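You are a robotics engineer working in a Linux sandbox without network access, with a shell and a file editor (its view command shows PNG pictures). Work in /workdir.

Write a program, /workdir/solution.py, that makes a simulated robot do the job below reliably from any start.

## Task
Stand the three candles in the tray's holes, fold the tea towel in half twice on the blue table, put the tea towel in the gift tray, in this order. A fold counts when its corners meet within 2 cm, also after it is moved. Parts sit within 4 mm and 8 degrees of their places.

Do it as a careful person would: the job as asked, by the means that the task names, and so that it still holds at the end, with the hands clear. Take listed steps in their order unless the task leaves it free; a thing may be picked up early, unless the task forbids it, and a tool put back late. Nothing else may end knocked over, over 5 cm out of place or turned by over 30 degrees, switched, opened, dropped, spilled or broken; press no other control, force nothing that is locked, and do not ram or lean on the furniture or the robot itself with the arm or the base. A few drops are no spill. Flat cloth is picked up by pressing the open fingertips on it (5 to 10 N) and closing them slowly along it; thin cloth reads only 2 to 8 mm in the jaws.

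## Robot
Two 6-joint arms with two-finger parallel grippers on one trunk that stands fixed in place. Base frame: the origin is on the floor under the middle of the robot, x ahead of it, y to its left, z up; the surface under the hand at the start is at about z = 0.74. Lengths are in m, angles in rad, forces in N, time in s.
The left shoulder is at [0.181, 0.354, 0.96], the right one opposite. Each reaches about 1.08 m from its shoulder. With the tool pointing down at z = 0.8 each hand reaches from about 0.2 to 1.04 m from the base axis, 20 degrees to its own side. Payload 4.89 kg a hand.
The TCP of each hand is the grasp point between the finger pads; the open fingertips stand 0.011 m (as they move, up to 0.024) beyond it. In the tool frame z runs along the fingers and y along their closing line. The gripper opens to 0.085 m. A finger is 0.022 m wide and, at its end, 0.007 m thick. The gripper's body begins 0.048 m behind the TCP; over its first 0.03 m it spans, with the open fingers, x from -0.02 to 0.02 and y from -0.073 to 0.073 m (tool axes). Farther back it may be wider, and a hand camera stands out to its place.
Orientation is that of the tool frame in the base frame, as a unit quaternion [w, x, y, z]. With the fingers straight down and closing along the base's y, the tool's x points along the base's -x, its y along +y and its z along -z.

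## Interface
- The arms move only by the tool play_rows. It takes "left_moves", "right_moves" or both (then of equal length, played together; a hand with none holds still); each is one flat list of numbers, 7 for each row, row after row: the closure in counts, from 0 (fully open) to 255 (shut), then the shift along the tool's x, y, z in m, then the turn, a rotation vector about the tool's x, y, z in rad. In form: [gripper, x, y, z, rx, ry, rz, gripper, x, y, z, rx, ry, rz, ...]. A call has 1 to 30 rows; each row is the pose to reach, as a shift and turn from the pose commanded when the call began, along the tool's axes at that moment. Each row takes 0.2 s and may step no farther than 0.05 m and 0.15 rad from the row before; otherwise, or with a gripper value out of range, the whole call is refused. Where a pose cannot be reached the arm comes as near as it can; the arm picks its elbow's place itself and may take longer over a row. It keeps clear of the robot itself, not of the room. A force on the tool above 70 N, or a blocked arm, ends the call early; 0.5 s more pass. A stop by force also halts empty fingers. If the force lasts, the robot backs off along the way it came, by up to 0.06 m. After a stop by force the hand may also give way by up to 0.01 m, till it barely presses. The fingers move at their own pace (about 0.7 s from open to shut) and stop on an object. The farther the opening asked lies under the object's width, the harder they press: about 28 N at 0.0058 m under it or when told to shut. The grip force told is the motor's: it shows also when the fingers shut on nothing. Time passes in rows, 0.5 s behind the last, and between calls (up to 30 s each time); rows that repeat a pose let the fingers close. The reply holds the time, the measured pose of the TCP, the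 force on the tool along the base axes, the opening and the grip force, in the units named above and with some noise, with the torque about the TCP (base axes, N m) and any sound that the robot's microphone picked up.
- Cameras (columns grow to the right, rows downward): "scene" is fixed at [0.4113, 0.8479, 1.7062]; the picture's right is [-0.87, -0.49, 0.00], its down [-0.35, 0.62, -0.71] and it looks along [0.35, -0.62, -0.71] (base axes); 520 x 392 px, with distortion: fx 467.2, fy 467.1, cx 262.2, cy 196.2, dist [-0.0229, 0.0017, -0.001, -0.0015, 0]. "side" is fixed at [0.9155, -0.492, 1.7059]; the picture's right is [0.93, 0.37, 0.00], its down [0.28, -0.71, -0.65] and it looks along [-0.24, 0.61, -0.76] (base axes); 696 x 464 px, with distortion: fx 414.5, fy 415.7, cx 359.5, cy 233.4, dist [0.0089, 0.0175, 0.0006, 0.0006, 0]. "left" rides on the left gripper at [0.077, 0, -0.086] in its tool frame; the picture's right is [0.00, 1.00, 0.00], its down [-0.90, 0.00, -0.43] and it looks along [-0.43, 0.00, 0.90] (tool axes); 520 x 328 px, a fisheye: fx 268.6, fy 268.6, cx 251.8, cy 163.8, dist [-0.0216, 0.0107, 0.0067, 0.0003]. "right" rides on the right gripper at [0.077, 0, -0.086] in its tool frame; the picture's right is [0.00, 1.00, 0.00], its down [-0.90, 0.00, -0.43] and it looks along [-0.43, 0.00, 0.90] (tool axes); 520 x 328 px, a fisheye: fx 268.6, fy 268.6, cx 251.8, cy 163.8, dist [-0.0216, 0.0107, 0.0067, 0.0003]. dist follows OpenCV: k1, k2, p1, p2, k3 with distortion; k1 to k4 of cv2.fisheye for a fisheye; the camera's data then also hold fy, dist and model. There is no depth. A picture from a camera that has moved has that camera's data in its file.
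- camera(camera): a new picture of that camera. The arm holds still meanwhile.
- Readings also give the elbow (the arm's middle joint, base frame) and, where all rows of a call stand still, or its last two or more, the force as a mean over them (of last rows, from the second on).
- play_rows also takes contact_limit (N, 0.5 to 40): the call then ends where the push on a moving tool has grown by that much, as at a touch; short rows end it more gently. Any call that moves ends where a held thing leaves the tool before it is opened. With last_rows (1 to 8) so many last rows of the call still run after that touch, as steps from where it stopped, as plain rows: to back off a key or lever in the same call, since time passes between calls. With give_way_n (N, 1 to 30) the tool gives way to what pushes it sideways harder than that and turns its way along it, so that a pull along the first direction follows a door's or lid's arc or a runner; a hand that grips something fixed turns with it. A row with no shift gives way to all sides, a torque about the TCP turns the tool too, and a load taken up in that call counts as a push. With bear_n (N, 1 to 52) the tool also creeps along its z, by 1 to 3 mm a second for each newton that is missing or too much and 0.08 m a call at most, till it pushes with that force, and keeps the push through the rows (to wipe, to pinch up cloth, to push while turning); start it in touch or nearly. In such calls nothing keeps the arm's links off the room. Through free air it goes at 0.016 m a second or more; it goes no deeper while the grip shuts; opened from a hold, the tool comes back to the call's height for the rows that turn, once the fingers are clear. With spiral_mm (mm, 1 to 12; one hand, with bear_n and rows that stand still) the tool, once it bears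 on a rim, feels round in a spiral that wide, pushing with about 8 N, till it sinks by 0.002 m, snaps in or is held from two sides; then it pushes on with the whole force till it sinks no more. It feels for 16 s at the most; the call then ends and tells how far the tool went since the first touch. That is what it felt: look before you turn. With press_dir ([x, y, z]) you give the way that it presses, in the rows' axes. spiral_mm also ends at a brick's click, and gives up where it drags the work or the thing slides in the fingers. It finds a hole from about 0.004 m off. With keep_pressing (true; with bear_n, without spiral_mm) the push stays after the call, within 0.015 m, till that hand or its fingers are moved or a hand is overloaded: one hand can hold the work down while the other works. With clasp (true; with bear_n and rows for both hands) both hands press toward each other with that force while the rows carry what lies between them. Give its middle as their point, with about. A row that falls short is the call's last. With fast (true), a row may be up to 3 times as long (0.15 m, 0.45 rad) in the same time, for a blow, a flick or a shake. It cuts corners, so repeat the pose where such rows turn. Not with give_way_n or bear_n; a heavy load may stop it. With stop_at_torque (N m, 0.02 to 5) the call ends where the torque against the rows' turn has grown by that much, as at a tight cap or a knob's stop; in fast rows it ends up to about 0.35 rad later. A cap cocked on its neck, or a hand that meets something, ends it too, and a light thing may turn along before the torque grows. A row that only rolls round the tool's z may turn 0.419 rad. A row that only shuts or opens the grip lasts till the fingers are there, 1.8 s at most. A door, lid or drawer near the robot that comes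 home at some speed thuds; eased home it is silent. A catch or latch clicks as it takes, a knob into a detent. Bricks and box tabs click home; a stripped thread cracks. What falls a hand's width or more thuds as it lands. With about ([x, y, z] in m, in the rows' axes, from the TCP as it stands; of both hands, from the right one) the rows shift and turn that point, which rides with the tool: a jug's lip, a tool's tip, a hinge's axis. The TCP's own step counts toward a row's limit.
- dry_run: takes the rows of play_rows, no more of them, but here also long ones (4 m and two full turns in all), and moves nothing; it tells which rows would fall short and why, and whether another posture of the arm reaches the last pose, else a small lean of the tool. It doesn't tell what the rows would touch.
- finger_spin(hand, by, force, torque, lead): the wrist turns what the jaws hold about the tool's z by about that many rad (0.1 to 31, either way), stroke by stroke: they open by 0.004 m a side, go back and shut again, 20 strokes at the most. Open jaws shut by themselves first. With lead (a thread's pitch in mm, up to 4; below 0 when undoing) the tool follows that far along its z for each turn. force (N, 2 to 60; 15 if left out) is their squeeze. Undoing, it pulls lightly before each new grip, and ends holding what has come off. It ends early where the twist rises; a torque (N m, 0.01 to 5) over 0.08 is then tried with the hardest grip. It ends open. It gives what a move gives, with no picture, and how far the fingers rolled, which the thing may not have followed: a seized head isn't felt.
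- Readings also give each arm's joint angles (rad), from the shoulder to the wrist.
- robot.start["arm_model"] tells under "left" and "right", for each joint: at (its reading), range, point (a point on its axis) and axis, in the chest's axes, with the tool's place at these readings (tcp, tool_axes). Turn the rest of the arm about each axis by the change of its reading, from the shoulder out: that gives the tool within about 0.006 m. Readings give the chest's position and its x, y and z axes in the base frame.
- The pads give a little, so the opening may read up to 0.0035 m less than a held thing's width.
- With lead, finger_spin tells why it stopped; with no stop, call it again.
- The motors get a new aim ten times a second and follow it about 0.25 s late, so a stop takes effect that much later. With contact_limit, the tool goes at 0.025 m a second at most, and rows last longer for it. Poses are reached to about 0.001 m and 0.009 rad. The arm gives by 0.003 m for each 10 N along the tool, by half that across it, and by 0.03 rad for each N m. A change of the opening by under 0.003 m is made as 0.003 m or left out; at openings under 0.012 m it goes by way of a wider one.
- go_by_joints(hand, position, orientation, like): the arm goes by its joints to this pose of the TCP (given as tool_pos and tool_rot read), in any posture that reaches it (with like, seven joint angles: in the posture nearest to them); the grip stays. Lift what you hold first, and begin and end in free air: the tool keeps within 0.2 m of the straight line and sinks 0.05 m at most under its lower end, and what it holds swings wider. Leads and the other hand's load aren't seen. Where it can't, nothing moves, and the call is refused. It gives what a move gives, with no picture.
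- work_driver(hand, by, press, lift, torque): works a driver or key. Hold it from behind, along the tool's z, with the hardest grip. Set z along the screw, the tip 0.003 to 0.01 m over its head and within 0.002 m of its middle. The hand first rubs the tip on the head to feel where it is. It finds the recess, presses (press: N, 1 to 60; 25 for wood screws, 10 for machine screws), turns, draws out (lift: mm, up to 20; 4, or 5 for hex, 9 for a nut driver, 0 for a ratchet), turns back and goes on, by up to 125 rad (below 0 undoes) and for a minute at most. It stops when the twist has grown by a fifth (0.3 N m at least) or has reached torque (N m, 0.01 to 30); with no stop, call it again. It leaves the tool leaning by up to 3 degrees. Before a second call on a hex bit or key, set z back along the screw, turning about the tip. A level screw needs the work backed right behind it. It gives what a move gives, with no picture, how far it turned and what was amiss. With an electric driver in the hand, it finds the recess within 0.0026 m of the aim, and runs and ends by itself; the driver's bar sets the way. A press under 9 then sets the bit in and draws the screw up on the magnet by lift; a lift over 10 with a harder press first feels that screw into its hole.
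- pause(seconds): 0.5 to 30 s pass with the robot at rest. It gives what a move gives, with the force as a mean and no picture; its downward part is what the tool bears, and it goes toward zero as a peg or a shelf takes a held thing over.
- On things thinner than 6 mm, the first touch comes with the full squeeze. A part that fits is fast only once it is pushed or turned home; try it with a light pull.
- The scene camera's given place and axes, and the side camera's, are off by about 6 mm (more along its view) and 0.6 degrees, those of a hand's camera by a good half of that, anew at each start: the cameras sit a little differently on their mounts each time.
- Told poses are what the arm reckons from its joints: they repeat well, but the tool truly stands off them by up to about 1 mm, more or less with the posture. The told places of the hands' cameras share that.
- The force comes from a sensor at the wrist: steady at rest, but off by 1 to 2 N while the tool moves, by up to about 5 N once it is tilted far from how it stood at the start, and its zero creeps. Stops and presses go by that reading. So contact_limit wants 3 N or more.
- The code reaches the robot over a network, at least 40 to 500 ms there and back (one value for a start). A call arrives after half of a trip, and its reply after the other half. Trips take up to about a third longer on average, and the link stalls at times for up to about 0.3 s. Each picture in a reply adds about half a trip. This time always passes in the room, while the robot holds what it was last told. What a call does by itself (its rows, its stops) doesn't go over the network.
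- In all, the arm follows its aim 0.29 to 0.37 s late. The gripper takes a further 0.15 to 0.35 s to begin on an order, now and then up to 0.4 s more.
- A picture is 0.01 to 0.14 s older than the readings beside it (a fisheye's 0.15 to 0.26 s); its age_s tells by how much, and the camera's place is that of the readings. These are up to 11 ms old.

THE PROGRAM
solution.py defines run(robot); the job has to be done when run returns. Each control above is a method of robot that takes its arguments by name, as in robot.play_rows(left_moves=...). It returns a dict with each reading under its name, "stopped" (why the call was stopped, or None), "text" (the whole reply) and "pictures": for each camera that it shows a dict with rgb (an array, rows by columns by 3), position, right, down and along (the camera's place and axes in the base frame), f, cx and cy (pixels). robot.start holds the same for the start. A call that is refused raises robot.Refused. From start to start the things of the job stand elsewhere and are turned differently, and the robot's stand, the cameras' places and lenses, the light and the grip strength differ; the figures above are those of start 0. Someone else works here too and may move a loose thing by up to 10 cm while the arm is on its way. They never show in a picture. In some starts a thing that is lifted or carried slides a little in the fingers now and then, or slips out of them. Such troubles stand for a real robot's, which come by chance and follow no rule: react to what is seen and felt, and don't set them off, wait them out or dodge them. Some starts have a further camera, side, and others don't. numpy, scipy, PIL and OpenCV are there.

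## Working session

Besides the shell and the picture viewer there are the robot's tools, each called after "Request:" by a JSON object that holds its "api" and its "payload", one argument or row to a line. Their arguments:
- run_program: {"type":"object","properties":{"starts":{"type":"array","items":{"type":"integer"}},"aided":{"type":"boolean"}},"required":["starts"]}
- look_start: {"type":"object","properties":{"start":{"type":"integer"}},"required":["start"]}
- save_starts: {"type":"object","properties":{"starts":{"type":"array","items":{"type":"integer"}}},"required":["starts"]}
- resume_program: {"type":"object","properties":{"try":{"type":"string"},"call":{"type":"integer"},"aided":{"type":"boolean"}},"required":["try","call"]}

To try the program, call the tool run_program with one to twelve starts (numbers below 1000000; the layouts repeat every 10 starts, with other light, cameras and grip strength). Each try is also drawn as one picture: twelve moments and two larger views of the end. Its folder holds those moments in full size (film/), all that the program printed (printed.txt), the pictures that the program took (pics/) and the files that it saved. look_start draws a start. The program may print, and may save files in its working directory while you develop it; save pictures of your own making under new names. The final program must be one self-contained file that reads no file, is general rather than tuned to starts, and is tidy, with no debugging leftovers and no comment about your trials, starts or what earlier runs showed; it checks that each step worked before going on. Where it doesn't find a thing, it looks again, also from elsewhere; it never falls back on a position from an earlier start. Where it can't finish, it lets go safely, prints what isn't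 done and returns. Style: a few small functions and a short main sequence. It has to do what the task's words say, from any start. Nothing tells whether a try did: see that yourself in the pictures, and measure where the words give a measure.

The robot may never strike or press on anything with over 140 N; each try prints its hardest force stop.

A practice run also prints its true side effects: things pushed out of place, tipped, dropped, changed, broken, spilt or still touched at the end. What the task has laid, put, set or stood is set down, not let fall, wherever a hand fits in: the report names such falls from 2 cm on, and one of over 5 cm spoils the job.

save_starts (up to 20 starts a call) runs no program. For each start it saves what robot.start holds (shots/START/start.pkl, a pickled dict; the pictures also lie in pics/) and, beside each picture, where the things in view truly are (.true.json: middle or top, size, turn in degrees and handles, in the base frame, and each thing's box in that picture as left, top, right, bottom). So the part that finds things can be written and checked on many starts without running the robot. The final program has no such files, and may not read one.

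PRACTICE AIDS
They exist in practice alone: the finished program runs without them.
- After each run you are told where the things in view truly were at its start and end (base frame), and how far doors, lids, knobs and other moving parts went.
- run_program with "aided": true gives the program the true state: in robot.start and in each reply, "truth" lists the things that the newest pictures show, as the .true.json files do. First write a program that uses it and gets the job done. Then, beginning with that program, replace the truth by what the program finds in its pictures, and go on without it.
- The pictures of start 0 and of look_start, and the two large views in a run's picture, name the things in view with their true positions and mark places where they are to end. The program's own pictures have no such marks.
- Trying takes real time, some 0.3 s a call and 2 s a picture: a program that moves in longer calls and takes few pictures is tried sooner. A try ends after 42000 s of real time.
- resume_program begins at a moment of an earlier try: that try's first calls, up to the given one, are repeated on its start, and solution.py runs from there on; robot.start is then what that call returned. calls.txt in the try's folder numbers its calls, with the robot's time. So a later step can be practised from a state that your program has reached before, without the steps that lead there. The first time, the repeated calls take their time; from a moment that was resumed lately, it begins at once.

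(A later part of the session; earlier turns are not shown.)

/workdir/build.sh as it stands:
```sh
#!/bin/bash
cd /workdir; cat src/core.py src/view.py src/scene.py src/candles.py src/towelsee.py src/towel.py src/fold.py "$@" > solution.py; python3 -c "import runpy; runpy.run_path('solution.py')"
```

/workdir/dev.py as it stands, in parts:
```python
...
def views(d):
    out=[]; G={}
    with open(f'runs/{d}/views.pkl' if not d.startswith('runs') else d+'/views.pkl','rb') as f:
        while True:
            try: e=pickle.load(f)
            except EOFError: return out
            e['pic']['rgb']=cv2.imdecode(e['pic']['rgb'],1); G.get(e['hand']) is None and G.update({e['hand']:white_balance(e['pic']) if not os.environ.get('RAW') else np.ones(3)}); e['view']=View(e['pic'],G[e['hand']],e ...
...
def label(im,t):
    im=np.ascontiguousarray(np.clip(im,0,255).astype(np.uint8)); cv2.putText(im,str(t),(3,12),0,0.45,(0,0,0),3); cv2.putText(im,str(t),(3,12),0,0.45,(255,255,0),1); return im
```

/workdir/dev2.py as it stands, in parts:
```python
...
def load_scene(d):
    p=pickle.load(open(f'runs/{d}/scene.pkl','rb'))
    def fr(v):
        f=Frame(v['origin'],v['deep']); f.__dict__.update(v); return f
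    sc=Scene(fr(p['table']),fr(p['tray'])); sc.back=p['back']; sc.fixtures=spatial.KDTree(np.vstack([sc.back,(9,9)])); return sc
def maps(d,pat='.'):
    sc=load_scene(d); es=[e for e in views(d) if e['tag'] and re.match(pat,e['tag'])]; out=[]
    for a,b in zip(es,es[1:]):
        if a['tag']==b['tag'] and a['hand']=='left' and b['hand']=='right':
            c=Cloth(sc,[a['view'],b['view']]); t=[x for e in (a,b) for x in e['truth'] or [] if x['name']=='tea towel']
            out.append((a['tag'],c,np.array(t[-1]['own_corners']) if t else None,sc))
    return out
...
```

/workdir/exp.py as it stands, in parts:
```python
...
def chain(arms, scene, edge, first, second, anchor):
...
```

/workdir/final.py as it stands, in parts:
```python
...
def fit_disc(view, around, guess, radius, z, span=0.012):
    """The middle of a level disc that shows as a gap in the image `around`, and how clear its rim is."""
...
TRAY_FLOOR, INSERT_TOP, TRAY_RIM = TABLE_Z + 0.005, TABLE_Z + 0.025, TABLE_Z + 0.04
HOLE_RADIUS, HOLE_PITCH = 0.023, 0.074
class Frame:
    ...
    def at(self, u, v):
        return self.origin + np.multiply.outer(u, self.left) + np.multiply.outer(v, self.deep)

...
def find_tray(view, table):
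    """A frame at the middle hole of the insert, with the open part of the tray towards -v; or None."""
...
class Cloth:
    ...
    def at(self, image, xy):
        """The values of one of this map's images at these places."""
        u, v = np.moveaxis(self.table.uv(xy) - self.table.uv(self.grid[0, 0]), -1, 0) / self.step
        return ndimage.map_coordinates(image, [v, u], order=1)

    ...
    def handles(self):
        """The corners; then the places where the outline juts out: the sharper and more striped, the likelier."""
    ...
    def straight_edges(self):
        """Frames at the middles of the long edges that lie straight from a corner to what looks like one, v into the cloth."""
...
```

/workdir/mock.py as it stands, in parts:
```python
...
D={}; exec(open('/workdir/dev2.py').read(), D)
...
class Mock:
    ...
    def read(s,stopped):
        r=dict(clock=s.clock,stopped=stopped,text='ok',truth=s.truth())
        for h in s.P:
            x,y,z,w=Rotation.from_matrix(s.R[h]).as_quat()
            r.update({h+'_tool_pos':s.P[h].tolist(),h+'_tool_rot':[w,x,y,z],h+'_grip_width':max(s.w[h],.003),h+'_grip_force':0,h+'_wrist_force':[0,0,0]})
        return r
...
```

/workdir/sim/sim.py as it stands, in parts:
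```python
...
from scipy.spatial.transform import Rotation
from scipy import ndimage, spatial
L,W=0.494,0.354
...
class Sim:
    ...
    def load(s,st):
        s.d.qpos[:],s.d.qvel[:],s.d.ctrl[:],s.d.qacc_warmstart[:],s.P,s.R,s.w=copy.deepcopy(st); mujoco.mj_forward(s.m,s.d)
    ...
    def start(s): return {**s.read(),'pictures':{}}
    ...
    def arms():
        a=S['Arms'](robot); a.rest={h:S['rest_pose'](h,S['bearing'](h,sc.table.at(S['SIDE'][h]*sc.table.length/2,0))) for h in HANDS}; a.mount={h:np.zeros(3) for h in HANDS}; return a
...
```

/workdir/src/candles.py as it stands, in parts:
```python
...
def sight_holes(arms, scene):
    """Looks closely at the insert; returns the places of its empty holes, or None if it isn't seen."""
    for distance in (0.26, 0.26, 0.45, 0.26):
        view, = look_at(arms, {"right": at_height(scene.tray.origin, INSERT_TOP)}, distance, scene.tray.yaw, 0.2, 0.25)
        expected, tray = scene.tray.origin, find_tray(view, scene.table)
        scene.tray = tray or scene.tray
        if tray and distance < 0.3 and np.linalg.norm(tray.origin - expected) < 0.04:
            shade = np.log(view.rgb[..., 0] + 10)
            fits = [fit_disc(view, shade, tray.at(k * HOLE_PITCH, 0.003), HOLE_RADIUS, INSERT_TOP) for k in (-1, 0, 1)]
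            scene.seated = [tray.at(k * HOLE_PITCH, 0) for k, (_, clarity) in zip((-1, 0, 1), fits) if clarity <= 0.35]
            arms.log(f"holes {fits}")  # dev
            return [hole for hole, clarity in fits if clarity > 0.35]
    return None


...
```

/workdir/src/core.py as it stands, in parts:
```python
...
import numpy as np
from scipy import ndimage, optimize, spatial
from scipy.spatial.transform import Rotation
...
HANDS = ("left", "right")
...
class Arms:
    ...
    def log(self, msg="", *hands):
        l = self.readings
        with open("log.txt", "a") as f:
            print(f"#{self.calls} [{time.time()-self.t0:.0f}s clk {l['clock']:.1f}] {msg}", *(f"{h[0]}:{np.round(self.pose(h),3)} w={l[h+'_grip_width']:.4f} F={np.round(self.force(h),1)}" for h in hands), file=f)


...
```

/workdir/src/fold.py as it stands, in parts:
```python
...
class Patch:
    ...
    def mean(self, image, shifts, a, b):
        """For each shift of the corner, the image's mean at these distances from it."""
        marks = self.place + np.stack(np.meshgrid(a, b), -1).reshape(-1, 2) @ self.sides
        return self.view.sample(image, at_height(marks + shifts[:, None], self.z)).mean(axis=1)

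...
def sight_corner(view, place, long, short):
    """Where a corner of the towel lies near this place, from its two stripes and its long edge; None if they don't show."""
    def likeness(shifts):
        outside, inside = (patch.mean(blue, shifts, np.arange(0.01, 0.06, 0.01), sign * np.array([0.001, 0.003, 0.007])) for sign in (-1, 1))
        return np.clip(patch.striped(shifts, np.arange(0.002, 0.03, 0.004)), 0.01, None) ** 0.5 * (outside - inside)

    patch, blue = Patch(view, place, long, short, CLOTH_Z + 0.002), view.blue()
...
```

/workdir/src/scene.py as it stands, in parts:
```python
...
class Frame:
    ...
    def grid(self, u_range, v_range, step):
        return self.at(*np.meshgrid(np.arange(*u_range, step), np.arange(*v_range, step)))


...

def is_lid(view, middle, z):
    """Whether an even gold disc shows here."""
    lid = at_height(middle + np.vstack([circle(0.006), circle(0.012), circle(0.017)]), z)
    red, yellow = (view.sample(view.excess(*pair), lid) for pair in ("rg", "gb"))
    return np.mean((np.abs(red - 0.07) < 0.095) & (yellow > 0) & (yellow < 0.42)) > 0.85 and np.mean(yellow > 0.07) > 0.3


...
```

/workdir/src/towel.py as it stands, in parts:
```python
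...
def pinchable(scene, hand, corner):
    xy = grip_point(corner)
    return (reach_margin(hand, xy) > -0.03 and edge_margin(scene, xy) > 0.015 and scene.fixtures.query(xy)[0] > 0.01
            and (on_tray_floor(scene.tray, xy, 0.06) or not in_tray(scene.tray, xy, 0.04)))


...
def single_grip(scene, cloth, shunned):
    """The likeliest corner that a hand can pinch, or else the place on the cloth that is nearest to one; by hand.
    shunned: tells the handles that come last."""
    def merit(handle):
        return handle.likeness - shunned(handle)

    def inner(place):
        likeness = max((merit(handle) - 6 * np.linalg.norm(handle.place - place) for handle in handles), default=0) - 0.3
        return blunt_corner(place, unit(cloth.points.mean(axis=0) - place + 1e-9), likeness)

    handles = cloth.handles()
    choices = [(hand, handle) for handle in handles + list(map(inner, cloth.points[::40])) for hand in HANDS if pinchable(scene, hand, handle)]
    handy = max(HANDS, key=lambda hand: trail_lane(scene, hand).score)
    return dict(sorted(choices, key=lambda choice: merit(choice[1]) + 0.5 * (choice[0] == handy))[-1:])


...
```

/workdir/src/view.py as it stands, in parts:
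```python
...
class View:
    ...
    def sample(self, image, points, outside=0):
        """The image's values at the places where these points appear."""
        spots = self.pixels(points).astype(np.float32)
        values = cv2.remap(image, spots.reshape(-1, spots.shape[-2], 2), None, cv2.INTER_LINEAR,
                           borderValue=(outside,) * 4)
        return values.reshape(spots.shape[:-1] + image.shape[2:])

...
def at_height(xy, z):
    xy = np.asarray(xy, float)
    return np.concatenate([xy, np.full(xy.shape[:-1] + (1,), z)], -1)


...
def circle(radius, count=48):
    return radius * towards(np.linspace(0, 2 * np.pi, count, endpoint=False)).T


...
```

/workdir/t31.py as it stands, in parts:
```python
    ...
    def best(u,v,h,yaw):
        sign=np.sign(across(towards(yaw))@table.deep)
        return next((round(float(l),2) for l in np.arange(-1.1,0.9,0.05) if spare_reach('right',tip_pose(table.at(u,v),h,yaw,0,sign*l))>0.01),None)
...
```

```bash
cd /workdir; grep -c "optimize\." final.py; nproc; cat > t69.py <<'EOF'
exec(open('dev2.py').read()); exec(open('src/towel.py').read()); exec(open('src/fold.py').read())
d=sys.argv[1]; sc=load_scene(d); es=views(d); out=[]
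R=lambda a:np.round(1000*np.array(a)).astype(int).tolist()
for t,c,tc,_ in maps(d,r's\d+$|strip')[:7]:
    if tc is None: continue
    out.append('%s %.2f c%d/%s se%d'%(t,c.share,len(c.corners),R(max([np.linalg.norm(tc[:,:2]-k.place,axis=1).min() for k in c.corners] or [0])),len(c.straight_edges())))
hs=[]
for e in es:
    if e['tag'] in ('','holes') and e['hand']=='right' and e['widths']['right']>0.08:
        tray=find_tray(e['view'],sc.table)
        if tray and np.linalg.norm(e['view'].position[:2]-tray.origin)<0.2 and e['view'].position[2]<1.06:
            shade=np.log(e['view'].rgb[...,0]+10); fits=[fit_disc(e['view'],shade,tray.at(k*HOLE_PITCH,0.003),HOLE_RADIUS,INSERT_TOP) for k in (-1,0,1)]
            hs.append((R(tray.origin),[round(float(f[1]),1) for f in fits],R(fits[2][0])))
cs=[]
for e in es:
    if e['tag'] in ('over','tail') and e['truth']:
        t=[x for x in e['truth'] if x['name']=='tea towel']
        if not t: continue
        tc=np.array(t[0]['own_corners']); low=tc[tc[:,2]<0.745]
        if not len(low): continue
        p=low[np.linalg.norm(low[:,:2]-e['poses'][e['hand']][:2],axis=1).argmin()][:2]; best=(0,None)
        for long,short in itertools.chain(*[((s*sc.table.left,sc.table.deep),(sc.table.deep,s*sc.table.left)) for s in (1,-1)]):
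            q=sight_corner(e['view'],p,long,short)
            if e['view'].dev[1]>best[0]: best=(e['view'].dev[1],e['view'].dev[0])
        cs.append(best)
        if len(cs)>7: break
print(d[4:],'RAW' if os.environ.get('RAW') else 'bal','|'.join(out),'\n      ',hs[:1],hs[-1:],'\n      ',cs)
EOF
ls -d runs/048_* | sed 's/runs\///' | xargs -P 6 -I{} sh -c 'export OMP_NUM_THREADS=1; timeout 250 python3 t69.py {} > /tmp/t69_{}.a 2>&1; RAW=1 timeout 250 python3 t69.py {} > /tmp/t69_{}.b 2>&1'; cat /tmp/t69_* | cut -c1-250
```

```text
0
2
start210 bal s0 0.23 c0/0 se0|s1 0.36 c1/5 se0|s2 0.59 c2/4 se0|s3 0.89 c4/31 se4|strip 0.50 c4/172 se4|s4 0.21 c2/167 se0|s5 0.37 c2/89 se0 
       [([1005, -213], [0.7, 0.8, 0.6], [1008, -140])] [([1004, -211], [0.0, 0.1, 0.3], [1008, -139])] 
       [(0.22, [-11, -4]), (0.89, [-3, -4]), (0.99, [-57, 1]), (0, None), (1.04, [-56, 1]), (0, None), (1.03, [-56, 0]), (0, None)]
start210 RAW s0 0.23 c0/0 se0|s1 0.36 c1/5 se0|s2 0.59 c2/4 se0|s3 0.89 c4/31 se4|strip 0.50 c4/172 se4|s4 0.21 c2/167 se0|s5 0.37 c2/89 se0 
       [([1005, -213], [0.7, 0.8, 0.6], [1008, -140])] [([1004, -211], [0.0, 0.1, 0.3], [1008, -139])] 
       [(0.16, [-11, -4]), (0.88, [-3, -3]), (0.64, [-57, 0]), (0, None), (0.96, [-3, 1]), (0, None), (0.9, [-3, 0]), (0, None)]
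start211 bal s0 0.25 c1/5 se0|s1 0.50 c0/0 se0|s2 0.54 c2/3 se0|s3 0.79 c1/1 se1|strip 0.50 c3/167 se3|s4 0.12 c0/0 se0|s5 0.44 c2/127 se1 
       [([489, -863], [0.7, 0.8, 0.7], [542, -812])] [([492, -865], [0.1, 0.1, 0.1], [543, -812])] 
       [(0.91, [2, 0]), (0.02, [99, -8]), (0, None), (1.01, [-57, -1]), (0, None), (1.04, [-2, -3]), (0, None), (1.04, [-1, -3])]
start211 RAW s0 0.25 c1/5 se0|s1 0.50 c0/0 se0|s2 0.54 c2/3 se0|s3 0.79 c1/1 se1|strip 0.50 c3/165 se3|s4 0.12 c0/0 se0|s5 0.44 c2/127 se1 
       [([489, -863], [0.7, 0.8, 0.7], [542, -812])] [([492, -865], [0.1, 0.1, 0.1], [543, -812])] 
       [(0.83, [-61, -1]), (0.02, [99, -8]), (0, None), (1.0, [-57, -1]), (0, None), (1.04, [-2, -3]), (0, None), (1.04, [-1, -3])]
start212 bal s0 0.24 c0/0 se0|s1 0.32 c2/82 se0|s2 0.60 c4/6 se0|s3 0.83 c3/36 se3|strip 0.50 c4/169 se4|s5 0.25 c2/128 se0|s6 0.25 c2/126 se0 
       [([956, -365], [0.8, 0.9, 0.7], [958, -291])] [([956, -365], [0.1, 0.1, 0.2], [957, -290])] 
       [(0.78, [-55, -1]), (0.47, [-3, -13]), (1.01, [-56, 0]), (0.92, [-4, 1]), (1.08, [-56, -1]), (0.85, [-5, 3]), (0.69, [2, -5]), (0.93, [0, -7])]
start212 RAW s0 0.24 c0/0 se0|s1 0.31 c2/82 se0|s2 0.60 c4/6 se0|s3 0.83 c3/36 se3|strip 0.50 c4/169 se4|s5 0.25 c2/128 se0|s6 0.25 c2/126 se0 
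       [([956, -365], [0.8, 0.9, 0.7], [958, -291])] [([956, -365], [0.1, 0.1, 0.2], [957, -290])] 
       [(0.76, [-55, 0]), (0.43, [-3, -13]), (0.98, [-56, 0]), (0.9, [-3, 1]), (1.06, [-56, -1]), (0.85, [-4, 3]), (0.65, [2, -3]), (0.92, [0, -7])]
start213 bal s0 0.25 c0/0 se0|s1 0.36 c0/0 se0|s2 0.60 c2/8 se0|s3 0.43 c2/46 se0|s4 0.42 c1/4 se0|s5 0.57 c2/6 se0|s6 0.81 c3/37 se2 
       [([956, -262], [0.8, 0.8, 0.7], [958, -189])] [([958, -262], [0.1, 0.2, 0.2], [959, -188])] 
       [(0.87, [-55, 2]), (0.58, [0, -12]), (0.94, [-57, 3]), (0.96, [0, -4]), (1.01, [-2, 3]), (1.08, [-1, -3]), (0.96, [5, -4]), (0.72, [5, -7])]
start213 RAW s0 0.25 c0/0 se0|s1 0.36 c0/0 se0|s2 0.60 c2/8 se0|s3 0.42 c2/46 se0|s4 0.42 c1/4 se0|s5 0.57 c2/6 se0|s6 0.81 c3/37 se2 
       [([956, -262], [0.8, 0.8, 0.7], [958, -189])] [([958, -262], [0.1, 0.2, 0.2], [959, -188])] 
       [(0.87, [-55, 2]), (0.58, [0, -12]), (0.95, [-2, 4]), (0.94, [0, -4]), (1.01, [-2, 3]), (1.08, [-59, -3]), (0.96, [5, -4]), (0.7, [6, -9])]
start214 bal s0 1.40 c0/0 se0|s1 1.41 c0/0 se0|s2 1.40 c0/0 se0|s3 1.56 c0/0 se0|s4 1.41 c0/0 se0|s5 1.42 c0/0 se0|s6 1.56 c0/0 se0 
       [([1053, -364], [0.8, 0.8, 0.6], [1057, -291])] [([1053, -363], [0.2, 0.2, 0.3], [1058, -289])] 
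       []
start214 RAW s0 1.39 c0/0 se0|s1 1.41 c0/0 se0|s2 1.40 c0/0 se0|s3 1.55 c0/0 se0|s4 1.41 c0/0 se0|s5 1.42 c0/0 se0|s6 1.42 c0/0 se0 
       [([1053, -363], [0.8, 0.8, 0.6], [1057, -291])] [([1053, -363], [0.2, 0.2, 0.3], [1058, -289])] 
       []
start215 bal s0 0.23 c0/0 se0|s1 0.35 c1/33 se0|s2 0.59 c2/7 se0|s3 0.83 c3/62 se3|strip 0.51 c4/172 se4|s5 0.26 c2/119 se0|s6 0.27 c1/1 se0 
       [([956, -366], [0.8, 0.9, 0.7], [956, -294])] [([956, -367], [0.1, 0.1, 0.1], [966, -286])] 
       [(0.88, [3, -4]), (0.88, [-2, 1]), (0.67, [-71, -5]), (1.05, [-4, 2]), (0.66, [12, -6]), (1.09, [-56, 1]), (0.85, [9, -14]), (0.95, [6, -5])]
start215 RAW s0 0.23 c0/0 se0|s1 0.35 c1/33 se0|s2 0.59 c2/7 se0|s3 0.83 c3/62 se3|strip 0.51 c4/172 se4|s5 0.26 c2/119 se0|s6 0.27 c1/1 se0 
       [([955, -367], [0.8, 0.8, 0.7], [956, -294])] [([956, -367], [0.1, 0.1, 0.1], [966, -286])] 
       [(0.88, [3, -4]), (0.86, [-2, 2]), (0.68, [12, -5]), (1.02, [-55, 3]), (0.66, [12, -6]), (1.07, [-4, 2]), (0.84, [9, -14]), (0.92, [6, -4])]
start216 bal s0 0.25 c0/0 se0|s1 0.44 c0/0 se0|s2 0.53 c2/7 se0|s3 0.69 c3/56 se0|s4 0.75 c2/40 se0|s5 0.79 c2/32 se0|s6 0.78 c1/4 se0 
       [([954, -464], [0.8, 0.9, 0.7], [957, -391])] [([957, -461], [0.1, 0.1, 0.1], [968, -379])] 
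       [(0.94, [-58, 0]), (1.0, [-4, -4]), (1.03, [-58, 3]), (1.02, [-55, 0]), (1.02, [-1, 2]), (1.02, [-5, 0]), (1.05, [-58, 1]), (1.08, [-4, -1])]
start216 RAW s0 0.25 c0/0 se0|s1 0.44 c0/0 se0|s2 0.54 c2/6 se0|s3 0.69 c3/56 se0|s4 0.75 c2/40 se0|s5 0.79 c2/32 se0|s6 0.78 c1/4 se0 
       [([955, -465], [0.8, 0.9, 0.7], [957, -391])] [([957, -461], [0.1, 0.1, 0.1], [968, -379])] 
       [(0.9, [-58, 0]), (0.49, [-4, -5]), (1.02, [-58, 2]), (0.41, [-55, -1]), (1.0, [-58, 2]), (0.42, [-54, 0]), (1.04, [-58, 1]), (0.6, [-5, -2])]
start217 bal s0 0.22 c1/75 se0|s1 0.36 c0/0 se0|s2 0.58 c3/36 se0|s3 0.44 c2/63 se0|s4 0.41 c1/5 se0|s5 0.60 c2/6 se0|s6 0.81 c3/42 se3 
       [([1007, -414], [0.8, 0.9, 0.7], [1010, -340])] [([1008, -414], [0.2, 0.2, 0.4], [1010, -339])] 
       [(0.6, [4, -8]), (0.22, [5, 0]), (0.96, [-1, -1]), (1.08, [-56, -1]), (1.08, [-58, 0]), (1.11, [-3, -2]), (0.83, [7, -10]), (0.98, [0, -3])]
start217 RAW s0 0.22 c1/75 se0|s1 0.36 c0/0 se0|s2 0.58 c3/36 se0|s3 0.44 c2/63 se0|s4 0.41 c1/5 se0|s5 0.60 c2/6 se0|s6 0.81 c3/42 se3 
       [([1007, -414], [0.8, 0.9, 0.7], [1010, -340])] [([1008, -414], [0.2, 0.2, 0.4], [1010, -339])] 
       [(0.6, [4, -8]), (0.22, [5, 0]), (0.95, [-59, -1]), (1.07, [-56, -1]), (1.07, [-58, 0]), (1.11, [-3, -2]), (0.81, [7, -10]), (0.96, [0, -3])]
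start218 bal  
       [([1005, -267], [0.7, 0.8, 0.6], [1008, -194])] [([1005, -267], [0.2, 0.2, 0.6], [1008, -193])] 
       []
start218 RAW  
       [([1005, -268], [0.7, 0.8, 0.6], [1008, -194])] [([1005, -267], [0.2, 0.2, 0.6], [1008, -193])] 
       []
start219 bal s0 0.26 c1/1 se0|s1 0.52 c2/7 se0|s2 0.61 c4/6 se2|strip 0.51 c4/171 se4|s3 0.22 c2/169 se0|s4 0.35 c0/0 se0|s5 0.73 c2/4 se0 
       [([955, -265], [0.8, 0.9, 0.7], [957, -192])] [([956, -264], [0.2, 0.1, 0.2], [957, -191])] 
       [(0.62, [-58, -2]), (0.21, [4, -27]), (0.99, [-59, 1]), (0.92, [-3, -4]), (1.05, [0, 0]), (0.94, [-4, -6]), (0.81, [7, -9]), (0.83, [6, 1])]
start219 RAW s0 0.26 c1/1 se0|s1 0.52 c2/5 se0|s2 0.61 c4/6 se2|strip 0.51 c4/171 se4|s3 0.22 c2/169 se0|s4 0.35 c0/0 se0|s5 0.73 c2/4 se0 
       [([955, -265], [0.8, 0.9, 0.7], [957, -192])] [([956, -264], [0.2, 0.1, 0.2], [957, -191])] 
       [(0.62, [-58, -2]), (0.18, [4, -31]), (1.0, [-59, 1]), (0.83, [-4, -5]), (1.05, [-59, 0]), (0.93, [-4, -6]), (0.8, [8, -9]), (0.76, [6, 0])]
start220 bal s0 0.23 c0/0 se0|s1 0.45 c1/3 se0|s2 0.58 c2/8 se0|s3 0.87 c3/31 se3|strip 0.50 c3/175 se3|s4 0.21 c2/159 se0|s5 0.29 c1/112 se0 
       [([1005, -213], [0.7, 0.8, 0.6], [1008, -141])] [([1008, -212], [0.2, 0.3, 0.3], [1011, -141])] 
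       [(0.89, [-60, -2]), (0.71, [-5, -6]), (0.92, [-58, 2]), (1.02, [-2, -1]), (1.01, [-57, 2]), (1.09, [-2, 0]), (0.91, [-4, -4]), (0.67, [8, -9])]
start220 RAW s0 0.23 c0/0 se0|s1 0.45 c1/3 se0|s2 0.58 c2/8 se0|s3 0.87 c3/31 se3|strip 0.50 c3/175 se3|s4 0.21 c2/159 se0|s5 0.29 c1/112 se0 
       [([1005, -213], [0.7, 0.8, 0.6], [1008, -141])] [([1008, -212], [0.2, 0.3, 0.3], [1011, -141])] 
       [(0.87, [-60, -1]), (0.7, [-5, -6]), (0.91, [-58, 2]), (1.02, [-57, -1]), (1.01, [-57, 2]), (1.09, [-2, 0]), (0.9, [-4, -4]), (0.66, [8, -9])]
start227 bal s0 0.22 c0/0 se0|s1 0.38 c0/0 se0|s2 0.54 c1/2 se0|s3 0.51 c2/28 se0|s4 0.30 c3/52 se0|s5 0.41 c2/16 se0|s6 0.51 c2/6 se0 
       [([1005, -414], [0.8, 0.9, 0.7], [1008, -340])] [([1007, -412], [0.2, 0.2, 0.2], [1009, -339])] 
       [(0.75, [-57, 3]), (0.07, [54, 39]), (1.04, [0, 1]), (0.82, [-5, 2]), (1.07, [-58, 0]), (0.69, [-54, 2]), (0.63, [2, 1]), (0.95, [2, -3])]
start227 RAW s0 0.22 c0/0 se0|s1 0.38 c0/0 se0|s2 0.54 c1/2 se0|s3 0.51 c2/28 se0|s4 0.30 c3/52 se0|s5 0.41 c2/16 se0|s6 0.51 c2/6 se0 
       [([1005, -414], [0.8, 0.9, 0.7], [1008, -340])] [([1007, -412], [0.2, 0.2, 0.2], [1009, -339])] 
       [(0.75, [-57, 3]), (0.06, [54, 39]), (1.04, [0, 1]), (0.83, [-5, 2]), (1.07, [-58, 0]), (0.69, [-5, 2]), (0.63, [2, 1]), (0.96, [2, -3])]
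```

```bash
cd /workdir; python3 - <<'EOF'
import glob,re,numpy as np
v=[]
for f in glob.glob('runs/*/log.txt'):
    for l in open(f):
        if '] holes [' in l:
            c=[float(x) for x in re.findall(r'np\.float\d+\(([-\d.e]+)\)',l)]
            if len(c)==3: v+= [(x,f.split('/')[1],l.split()[0],k) for k,x in enumerate(c)]
x=np.array([a[0] for a in v]); print(len(x)); print(*zip(np.round(np.arange(-0.1,1.1,0.05),2).tolist(),np.histogram(x,np.arange(-0.1,1.11,0.05))[0].tolist()))
for a in sorted(v):
    if 0.3<a[0]<0.56: print(a)
EOF
```

```text
2235
(-0.1, 0) (-0.05, 0) (0.0, 13) (0.05, 138) (0.1, 412) (0.15, 284) (0.2, 163) (0.25, 57) (0.3, 28) (0.35, 3) (0.4, 2) (0.45, 13) (0.5, 4) (0.55, 105) (0.6, 180) (0.65, 187) (0.7, 152) (0.75, 154) (0.8, 163) (0.85, 107) (0.9, 55) (0.95, 15) (1.0, 0) (1.05, 0)
(0.30070361, '010_start60', '#83', 1)
(0.3018559, '013_start80', '#68', 2)
(0.3040996, '010_start60', '#76', 1)
(0.3055003, '017_start104', '#56', 0)
(0.30600056, '030_start124', '#38', 1)
(0.3061484, '010_start54', '#69', 2)
(0.30626827, '030_start124', '#38', 0)
(0.30819902, '010_start60', '#52', 1)
(0.31097564, '017_start109', '#85', 2)
(0.31318423, '048_start214', '#73', 2)
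(0.31339565, '048_start220', '#176', 2)
(0.3146663, '017_start104', '#17', 0)
(0.3164376, '017_start104', '#71', 0)
(0.31715414, '009_start44', '#81', 2)
(0.32173923, '017_start104', '#71', 1)
(0.32376602, '008_start30', '#70', 1)
(0.327073, '035_start140', '#68', 1)
(0.327945, '017_start104', '#38', 0)
(0.33170283, '017_start107', '#221', 2)
(0.33363342, '017_start104', '#56', 1)
(0.3338778, '013_start78', '#191', 2)
(0.3361188, '035_start140', '#47', 1)
(0.3379556, '048_start217', '#100', 2)
(0.34328523, '013_start78', '#68', 2)
(0.3434734, '017_start107', '#54', 2)
(0.34507546, '010_start60', '#83', 2)
(0.34634185, '030_start124', '#17', 0)
(0.34713736, '017_start104', '#38', 1)
(0.35204756, '048_start217', '#93', 2)
(0.35309377, '010_start60', '#76', 2)
(0.3599473, '048_start217', '#246', 2)
(0.42446867, '035_start144', '#38', 2)
(0.44948196, '035_start144', '#110', 2)
(0.45245528, '035_start144', '#92', 2)
(0.45259085, '035_start144', '#83', 2)
(0.4578617, '035_start144', '#146', 2)
(0.4583269, '035_start144', '#20', 2)
(0.46051538, '035_start144', '#119', 2)
(0.4621519, '035_start144', '#137', 2)
(0.46681714, '035_start144', '#128', 2)
(0.46850896, '035_start144', '#101', 2)
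(0.4719123, '035_start144', '#74', 2)
(0.47341952, '035_start144', '#47', 2)
(0.47611198, '035_start144', '#29', 2)
(0.4798034, '035_start144', '#56', 2)
(0.48582652, '035_start144', '#65', 2)
(0.5398675, '036_start164', '#21', 2)
(0.5411827, '036_start164', '#42', 2)
(0.5471582, '035_start144', '#5', 2)
(0.5499908, '010_start54', '#21', 2)
(0.55027837, '036_start160', '#5', 2)
(0.55076736, '011_start64', '#41', 2)
(0.551778, '007_start28', '#5', 2)
(0.5549417, '036_start164', '#5', 2)
(0.5555122, '010_start54', '#44', 2)
(0.55557185, '035_start144', '#65', 0)
(0.55665964, '011_start64', '#59', 2)
```

```bash
cd /workdir; cut -c1-150 runs/035_start144/log.txt | sed -E 's/array\(\[[^]]*\]\), np.float32//g' | head -24;  sed -E 's/array\(\[[^]]*\]\), np.float32//g' runs/048_start217/log.txt | cut -c1-130 | grep -E "holes|candles|CANDLES|fallen"; cat > t70.py <<'EOF'
exec(open('dev2.py').read())
ims=[]
for d,calls in [('035_start144',(5,20,38,65)),('048_start217',(5,93,100,246)),('030_start124',(17,38)),('036_start164',(21,42))]:
    for e in views(d):
        if e['call'] in calls: ims.append(label(e['view'].rgb[20:250,90:430],f"{d} {e['call']}"))
grid(ims,4)
EOF
python3 t70.py
```

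```text
#5 [29s clk 9.6] holes [((0.6900649)), ((0.7329622)), (array([ 1.0584, -0.29
#10 [62s clk 23.1] grasp [0.7687 0.1806 0.799  0.7031 0.45   0.    ] r:[0.769 0.181 0.799 0.697 0.453 0.001] w=0.0439 F=[-0.4  0.6  1.6]
#11 [86s clk 30.1] carried to [ 1.0579 -0.4411] top 0.802 r:[ 1.056 -0.442  0.858 -0.018  0.458  0.   ] w=0.0447 F=[-0.2  2.2 -0.5]
#13 [107s clk 35.7] PUT BACK
#14 [114s clk 38.0] lowered stopped in row 1 (right hand): the force r:[0.772 0.182 0.822 0.697 0.457 0.006] w=0.0445 F=[-0.7  0.9  1.9]
#20 [141s clk 48.6] holes [((0.57618755)), ((0.6270211)), (array([ 1.1666, -
#23 [157s clk 54.0] candles [array([0.8267, 0.373 ]), array([0.9204, 0.365 ]), array([0.7724, 0.1998])]
#29 [193s clk 69.4] holes [((0.59655505)), ((0.6287906)), (array([ 1.1662, -0.
#32 [207s clk 74.3] candles [array([0.7715, 0.1986]), array([0.8267, 0.3722]), array([0.9201, 0.3639])]
#38 [237s clk 89.1] holes [((0.59966886)), ((0.61397964)), (array([ 1.1661, 
#41 [250s clk 93.7] candles [array([0.826 , 0.3721]), array([0.7705, 0.199 ]), array([0.9191, 0.3642])]
#47 [284s clk 109.4] holes [((0.589475)), ((0.6096932)), (array([ 1.1664, -0
#50 [299s clk 114.3] candles [array([0.772, 0.199]), array([0.8268, 0.3727]), array([0.9205, 0.3641])]
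#56 [333s clk 130.2] holes [((0.5646958)), ((0.6012066)), (array([ 1.1662, -
#59 [345s clk 134.7] candles [array([0.8269, 0.373 ]), array([0.9203, 0.3647]), array([0.7724, 0.1994])]
#65 [379s clk 150.1] holes [((0.55557185)), ((0.5967557)), (array([ 1.1663, 
#68 [397s clk 155.0] candles [array([0.7717, 0.1981]), array([0.8269, 0.3721]), array([0.9207, 0.3642])]
#74 [432s clk 170.0] holes [((0.5904796)), ((0.60132575)), (array([ 1.1663, 
#77 [448s clk 175.4] candles [array([0.8259, 0.3718]), array([0.7708, 0.199 ]), array([0.9189, 0.3638])]
#83 [482s clk 189.7] holes [((0.5731809)), ((0.61195034)), (array([ 1.1662, 
#86 [497s clk 194.7] candles [array([0.7724, 0.199 ]), array([0.8264, 0.3723]), array([0.9207, 0.3638])]
#92 [529s clk 208.2] holes [((0.5873255)), ((0.6269658)), (array([ 1.166 , -0.
#95 [545s clk 212.9] candles [array([0.8264, 0.3733]), array([0.9201, 0.3651]), array([0.7724, 0.1998])]
#101 [579s clk 227.6] holes [((0.5938979)), ((0.61555034)), (array([ 1.1661,
#5 [22s clk 7.0] holes [((0.8135588)), ((0.8949518)), ((0.6859661))]
#13 [66s clk 22.5] holes [((0.82532567)), ((0.8967743)), ((0.66600144))]
#16 [79s clk 25.8] candles [array([0.8297, 0.3097]), array([0.7718, 0.2338]), array([0.8426, 0.2125])]
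#32 [198s clk 58.4] holes [((0.20041426)), ((0.90073967)), ((0.6825533))]
#45 [289s clk 84.1] holes [((0.19408357)), ((0.23580895)), ((0.6583678))]
#64 [409s clk 123.2] holes [((0.20862311)), ((0.24287921)), ((0.67744666))]
#67 [424s clk 127.7] candles []
#69 [440s clk 132.8] fallen (np.float32(3.8048422), array([0.7155, 0.1719]), array([ 0.6848, -0.7288])) (np.float64(0.5), 'right',
#78 [522s clk 158.1] holes [((0.19139059)), ((0.25217155)), ((0.67976016))]
#81 [534s clk 161.4] candles [array([ 0.8179, -0.1445])]
#93 [613s clk 184.0] holes [((0.20351748)), ((0.23004828)), ((0.35204756))]
#96 [629s clk 188.1] candles []
#98 [647s clk 193.6] fallen None None
#100 [660s clk 197.5] holes [((0.19369061)), ((0.23531936)), ((0.3379556))]
#100 [660s clk 197.5] CANDLES True
#246 [5558s clk 577.6] holes [((0.1898994)), ((0.23544157)), ((0.3599473))]
```

View /workdir/pics/m.png

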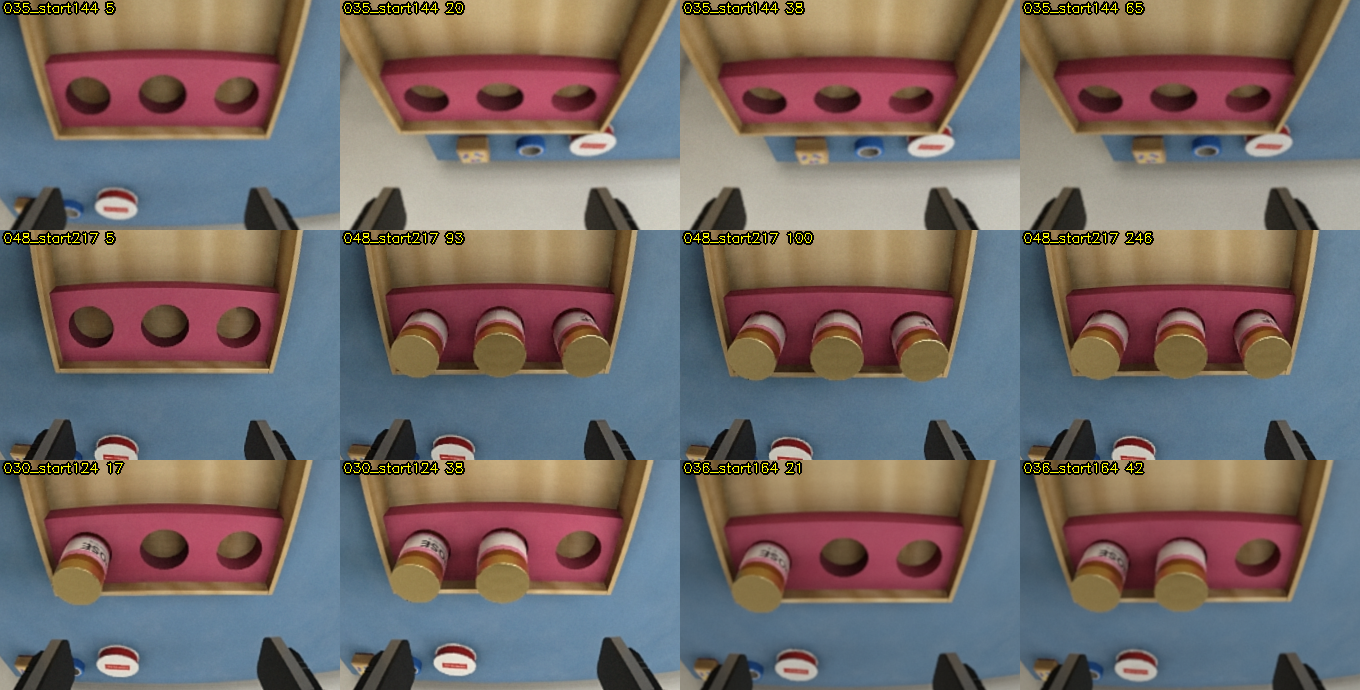

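```bash
cd /workdir; cat > t71.py <<'EOF'
exec(open('dev2.py').read())
for d in sys.argv[1:]:
    if not (os.path.exists(f'runs/{d}/views.pkl') and os.path.exists(f'runs/{d}/scene.pkl') and os.path.exists(f'runs/{d}/log.txt')): continue
    calls={int(l.split()[0][1:]) for l in open(f'runs/{d}/log.txt') if '] holes [' in l}
    if not calls: continue
    try: sc=load_scene(d); es=views(d)
    except Exception as e: continue
    for e in es:
        if e['call'] in calls and (tray:=find_tray(e['view'],sc.table)):
            v=e['view']; shade=np.log(v.rgb[...,0]+10)
            for k in (-1,0,1):
                hole,c=fit_disc(v,shade,tray.at(k*HOLE_PITCH,0.003),HOLE_RADIUS,INSERT_TOP)
                mid=tray.at(k*HOLE_PITCH,0.003)
                inner=v.sample(shade,at_height(mid+circle(0.014),INSERT_TOP)).mean()
                ins=np.median(v.sample(shade,at_height(tray.at(np.linspace(-0.1,0.1,21),-0.031),INSERT_TOP)))
                print(d,e['call'],k,'%.2f %.2f'%(c,inner-ins))
EOF
ls -d runs/0{30,35,36,39,48,17}_* | sed 's/runs\///' | OMP_NUM_THREADS=1 timeout 200 xargs -P 2 -n 10 python3 t71.py > /tmp/t71.txt; python3 - <<'EOF'
import numpy as np
r=[l.split() for l in open('/tmp/t71.txt') if len(l.split())==5]; x=np.array([[float(a[3]),float(a[4])] for a in r]); print(len(x))
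for name,m in (('seated',x[:,0]<0.4),('empty',x[:,0]>=0.4)): print(name,m.sum(),np.percentile(x[m,0],[0,1,50,99,100]),np.percentile(x[m,1],[0,1,50,99,100]))
EOF
```

```text
1248
seated 626 [0.03 0.05 0.14 0.34 0.36] [-0.27 -0.26 -0.1   0.    0.04]
empty 622 [0.43 0.46 0.71 0.93 0.96] [-0.94   -0.86   -0.63   -0.4421 -0.39  ]
```

```bash
cd /workdir; python3 - <<'EOF'
import numpy as np
r=[l.split() for l in open('/tmp/t71.txt') if len(l.split())==5]; x=np.array([[float(a[3]),float(a[4])] for a in r])
for name,m in (('seated',x[:,0]<0.4),('empty',x[:,0]>=0.4)): print(name,np.percentile(x[m,0]-x[m,1],[0,1,50,99,100]))
def edit(p, pairs):
    s=open(p).read()
    for a,b in pairs:
        assert s.count(a)==1,(p,s.count(a),a); s=s.replace(a,b)
    open(p,'w').write(s)
edit('src/candles.py',[('''            shade = np.log(view.rgb[..., 0] + 10)
            fits = [fit_disc(view, shade, tray.at(k * HOLE_PITCH, 0.003), HOLE_RADIUS, INSERT_TOP) for k in (-1, 0, 1)]
            scene.seated = [tray.at(k * HOLE_PITCH, 0) for k, (_, clarity) in zip((-1, 0, 1), fits) if clarity <= 0.35]
            arms.log(f"holes {fits}")  # dev
            return [hole for hole, clarity in fits if clarity > 0.35]
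''','''            holes = {u: empty_hole(view, tray, u) for u in (-HOLE_PITCH, 0, HOLE_PITCH)}
            scene.seated = [tray.at(u, 0) for u, hole in holes.items() if hole is None]
            arms.log(f"holes {holes}")  # dev
            return [hole for hole in holes.values() if hole is not None]
''')])
edit('src/scene.py',[('''def is_lid(view, middle, z):''','''def empty_hole(view, tray, u):
    """The middle of the insert's hole at this place if it shows dark and with a clear rim, else None."""
    shade, guess = np.log(view.rgb[..., 0] + 10), tray.at(u, 0.003)
    middle, clarity = fit_disc(view, shade, guess, HOLE_RADIUS, INSERT_TOP)
    top, inside = (view.sample(shade, at_height(xy, INSERT_TOP))
                   for xy in (tray.at(np.linspace(-0.1, 0.1, 21), -0.031), guess + circle(0.014)))
    return middle if clarity + np.median(top) - inside.mean() > 0.68 else None


def is_lid(view, middle, z):''')])
edit('src/core.py',[('from scipy import ndimage, optimize, spatial','from scipy import ndimage, spatial')])
edit('src/towel.py',[('''    handles = cloth.handles()
    choices = [(hand, handle) for handle in handles + list(map(inner, cloth.points[::40])) for hand in HANDS if pinchable(scene, hand, handle)]
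''','''    handles = cloth.handles()
    choices = [(hand, handle) for handle in handles + list(map(inner, cloth.points[::40])) for hand in HANDS
               if pinchable(scene, hand, handle)]
''')])
edit('src/fold.py',[('''        outside, inside = (patch.mean(blue, shifts, np.arange(0.01, 0.06, 0.01), sign * np.array([0.001, 0.003, 0.007])) for sign in (-1, 1))
''','''        outside, inside = (patch.mean(blue, shifts, np.arange(0.01, 0.06, 0.01), sign * np.array([0.001, 0.003, 0.007]))
                           for sign in (-1, 1))
''')])
EOF
./build.sh src/main.py devhead.py; (timeout 250 python3 mock6.py 030_start120 030_start121 030_start125 2>&1 | cut -c1-300) & (timeout 250 python3 mock7.py 036_start160 036_start161 2>&1 | cut -c1-300); wait; ls mock*.py; head -50 mock3.py
```

```text
seated [0.03   0.0725 0.26   0.46   0.51  ]
empty [0.84 1.   1.33 1.68 1.8 ]
030_start120 first u 0.08 second u -0.02 left far [0.296, 0.412] cpu 0.1 0.4
   bad 0 gap 0.02 clock 0 0 147 cpu 2 ['nip[0.9, 0.9]', 'down v 0.12 [0.8, 0.8] wz 0.945', 'nip[0.9, 0.9]', 'down v 0.25 [0.8, 0.8] wz 0.943', 'look left tilt 0.04 z 0.88', 'nip[0.9]', 'look right tilt 0.29 z 0.89']
   recover bad 0 gap 0.02 1 2 2
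030_start121 first u 0.18 second u 0.20 right far [0.266, 0.267] cpu 0.1 0.5
   bad 0 gap 0.13 clock 0 0 165 cpu 2 ['nip[0.9, 0.9]', 'down v 0.09 [0.8, 0.8] wz 0.945', 'nip[0.9, 0.9]', 'down v 0.10 [0.8, 0.8] wz 0.943', 'look right tilt -0.12 z 0.88', 'nip[0.9]', 'look right tilt -0.12 z 0.88']
REACH right [ 0.4  -0.33  0.84  0.79  0.   -0.63] -0.004
   recover bad 1 gap 0.13 1 2 2
030_start125 first u 0.08 second u 0.02 left far [0.296, 0.412] cpu 0.1 0.3
   bad 0 gap 0.05 clock 0 0 151 cpu 2 ['nip[0.9, 0.9]', 'down v 0.12 [0.8, 0.8] wz 0.945', 'nip[0.9, 0.9]', 'down v 0.25 [0.8, 0.8] wz 0.943', 'look left tilt -0.07 z 0.88', 'nip[0.9]', 'look right tilt 0.04 z 0.88']
   recover bad 0 gap 0.05 1 2 2
036_start160 [0, 1, 2, 1, 2, 2, 2, 1, 2, 2, 2, 2, 2] bad 0 gap 0.22 [25, 22, 22, 21, 20, 20, 23, 23, 20, 20, 20, 20] cpu 9
036_start161 [0, 1, 1, 1, 1, 2, 1, 2, 1, 2, 1, 2, 1] bad 0 gap 0.21 [21, 24, 25, 26, 24, 22, 23, 23, 22, 21, 22, 23] cpu 15
mock.py
mock2.py
mock3.py
mock4.py
mock5.py
mock6.py
mock7.py
"""Kinematic check of a resume experiment with a made-up packet frame."""
from mock import *
os.chdir('/workdir'); S={}; exec(open('solution.py').read(),S); d=sys.argv[1]
M={t:(c,tc) for t,c,tc,sc in D['maps'](d)}; os.makedirs('/tmp/mock',exist_ok=True); os.chdir('/tmp/mock')
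for f in os.listdir('.'): os.remove(f)
robot=Mock(S,[M['strip']]); robot.clock=275; S['mount_error']=lambda *a:(0,0)
S['packet_tail']=lambda c,a:S['Frame']((0.62,-0.2),(1,0.03)); insp=S['inspect']; S['inspect']=lambda *a:(insp(*a)[0],0.01); S['sight_holes']=lambda *a:[]
S['run'](robot); print('clock',round(robot.clock),'gap',round(float(robot.gap),2),'bad',robot.bad)
```

```bash
cd /workdir; python3 tidy.py; cp final.py solution.py; cat > replay.py <<'EOF'
import sys, os, pickle, numpy as np, cv2, glob, time
sys.path.insert(0,'/workdir')
from mock import D, Mock
d=sys.argv[1]; os.chdir('/workdir'); S={}; exec(open('final.py').read(),S)
es=D['views'](d)
class R(Mock):
    def truth(s): return None
    def read(s,stopped):
        r=super().read(stopped); r.pop('truth')
        for h in s.P: r[h+'_grip_width']=0.044 if abs(s.w[h]-0.03)<0.001 else max(s.w[h],0.0045)
        return r
    def camera(s,camera):
        if not es: print('out of views at',round(s.clock)); sys.exit()
        i=next(i for i,e in enumerate(es) if e['hand']==camera); e=es.pop(i)
        off=np.linalg.norm(e['poses'][camera][:3]-s.P[camera])
        if off>0.03 or i: print('  diverged',e['call'],e['tag'],camera,i,round(off,3))
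        return dict(pictures={camera:e['pic']})
robot=R(S,[None]); k=int(d.split('start')[1])%10
robot.start['pictures']=pickle.load(open(f'shots/{k}/start.pkl','rb'))['pictures']; robot.start.pop('truth',None)
t=time.process_time(); S['run'](robot); print(d,'clock',round(robot.clock),'left',len(es),'bad',robot.bad,'cpu',round(time.process_time()-t))
EOF
for k in 220 216 213 211; do echo 048_start$k; done | OMP_NUM_THREADS=1 xargs -P 2 -I{} sh -c 'timeout 200 python3 replay.py {} > /tmp/rp_{} 2>&1'; tail -n 14 /tmp/rp_* | cut -c1-200; timeout 200 python3 mock6.py 030_start122 | cut -c1-200
```

```text
==> /tmp/rp_048_start211 <==
Traceback (most recent call last):
  File "/workdir/replay.py", line 20, in <module>
    t=time.process_time(); S['run'](robot); print(d,'clock',round(robot.clock),'left',len(es),'bad',robot.bad,'cpu',round(time.process_time()-t))
                           ~~~~~~~~^^^^^^^
  File "<string>", line 1782, in run
  File "<string>", line 1776, in do_job
  File "<string>", line 1756, in pack_towel
  File "<string>", line 1173, in see_towel
  File "<string>", line 622, in survey
  File "<string>", line 614, in look_at
  File "<string>", line 201, in look
  File "/workdir/replay.py", line 14, in camera
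    i=next(i for i,e in enumerate(es) if e['hand']==camera); e=es.pop(i)
StopIteration

==> /tmp/rp_048_start213 <==
Traceback (most recent call last):
  File "/workdir/replay.py", line 20, in <module>
    t=time.process_time(); S['run'](robot); print(d,'clock',round(robot.clock),'left',len(es),'bad',robot.bad,'cpu',round(time.process_time()-t))
                           ~~~~~~~~^^^^^^^
  File "<string>", line 1782, in run
  File "<string>", line 1776, in do_job
  File "<string>", line 1756, in pack_towel
  File "<string>", line 1173, in see_towel
  File "<string>", line 622, in survey
  File "<string>", line 614, in look_at
  File "<string>", line 201, in look
  File "/workdir/replay.py", line 14, in camera
    i=next(i for i,e in enumerate(es) if e['hand']==camera); e=es.pop(i)
StopIteration

==> /tmp/rp_048_start216 <==
Traceback (most recent call last):
  File "/workdir/replay.py", line 20, in <module>
    t=time.process_time(); S['run'](robot); print(d,'clock',round(robot.clock),'left',len(es),'bad',robot.bad,'cpu',round(time.process_time()-t))
                           ~~~~~~~~^^^^^^^
  File "<string>", line 1782, in run
  File "<string>", line 1776, in do_job
  File "<string>", line 1756, in pack_towel
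  File "<string>", line 1173, in see_towel
  File "<string>", line 622, in survey
  File "<string>", line 614, in look_at
  File "<string>", line 201, in look
  File "/workdir/replay.py", line 14, in camera
    i=next(i for i,e in enumerate(es) if e['hand']==camera); e=es.pop(i)
StopIteration

==> /tmp/rp_048_start220 <==
Traceback (most recent call last):
  File "/workdir/replay.py", line 20, in <module>
    t=time.process_time(); S['run'](robot); print(d,'clock',round(robot.clock),'left',len(es),'bad',robot.bad,'cpu',round(time.process_time()-t))
                           ~~~~~~~~^^^^^^^
  File "<string>", line 1782, in run
  File "<string>", line 1776, in do_job
  File "<string>", line 1756, in pack_towel
  File "<string>", line 1173, in see_towel
  File "<string>", line 622, in survey
  File "<string>", line 614, in look_at
  File "<string>", line 201, in look
  File "/workdir/replay.py", line 14, in camera
    i=next(i for i,e in enumerate(es) if e['hand']==camera); e=es.pop(i)
StopIteration
030_start122 first u 0.08 second u 0.02 left far [0.296, 0.412] cpu 0.1 0.3
   bad 0 gap 0.05 clock 0 0 151 cpu 2 ['nip[0.9, 0.9]', 'down v 0.12 [0.8, 0.8] wz 0.945', 'nip[0.9, 0.9]', 'down v 0.25 [0.8, 0.8] wz 0.943', 'look left tilt -0.01 z 0.88', 'nip[0.9]', 'look right ti
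   recover bad 0 gap 0.05 1 2 2
```

```bash
cd /workdir; for f in /tmp/rp_*; do echo $f; grep -E "diverged|Going|Done|done" $f | head -7 | cut -c1-160; done; python3 - <<'EOF'
import os; os.chdir('/workdir')
exec(open('dev2.py').read())
print([(e['call'],e['hand'][0],e['tag']) for e in views('048_start220')][:45])
EOF
```

```text
/tmp/rp_048_start211
  diverged 27  right 0 0.11
  diverged 32  right 0 0.728
  diverged 34  right 0 0.287
  diverged 36  right 0 0.046
  diverged 48  right 0 0.128
  diverged 55 s0 left 1 0.009
  diverged 53  right 0 0.417
/tmp/rp_048_start213
  diverged 2  left 0 0.055
  diverged 3  right 0 0.061
  diverged 56  right 0 0.304
  diverged 59  right 1 0.491
  diverged 58  left 0 0.062
  diverged 70  right 1 0.278
  diverged 61  left 0 0.285
/tmp/rp_048_start216
  diverged 2  left 0 0.036
  diverged 3  right 0 0.045
  diverged 15  right 0 0.115
  diverged 25  left 3 0.005
  diverged 17  right 0 0.717
  diverged 19  right 0 0.13
  diverged 34  left 2 0.001
/tmp/rp_048_start220
  diverged 65  right 0 0.129
  diverged 72 s0 left 1 0.063
  diverged 70  right 0 0.487
  diverged 82 s1 left 1 0.369
  diverged 73 s0 right 0 0.558
  diverged 97 s2 left 1 0.01
  diverged 109 s3 left 1 0.009
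[(2, 'l', ''), (3, 'r', ''), (5, 'r', ''), (7, 'l', ''), (16, 'r', ''), (21, 'r', ''), (26, 'r', ''), (28, 'l', ''), (37, 'r', ''), (42, 'r', ''), (47, 'r', ''), (49, 'l', ''), (58, 'r', ''), (63, 'r', ''), (65, 'r', ''), (70, 'r', ''), (72, 'l', 's0'), (73, 'r', 's0'), (82, 'l', 's1'), (83, 'r', 's1'), (97, 'l', 's2'), (98, 'r', 's2'), (109, 'l', 's3'), (110, 'r', 's3'), (112, 'l', 'over'), (113, 'r', 'over'), (126, 'l', 'tail'), (127, 'r', 'tail'), (129, 'l', 'tail'), (130, 'r', 'tail'), (135, 'l', 'strip'), (136, 'r', 'strip'), (143, 'l', 'over'), (144, 'r', 'over'), (157, 'l', 'tail'), (158, 'r', 'tail'), (160, 'l', 'tail'), (161, 'r', 'tail'), (166, 'l', 'packet'), (168, 'l', 'packetcorner'), (176, 'r', 'holes'), (186, 'r', 'tray'), (188, 'r', 'traycorner'), (190, 'l', 's4'), (191, 'r', 's4')]
```

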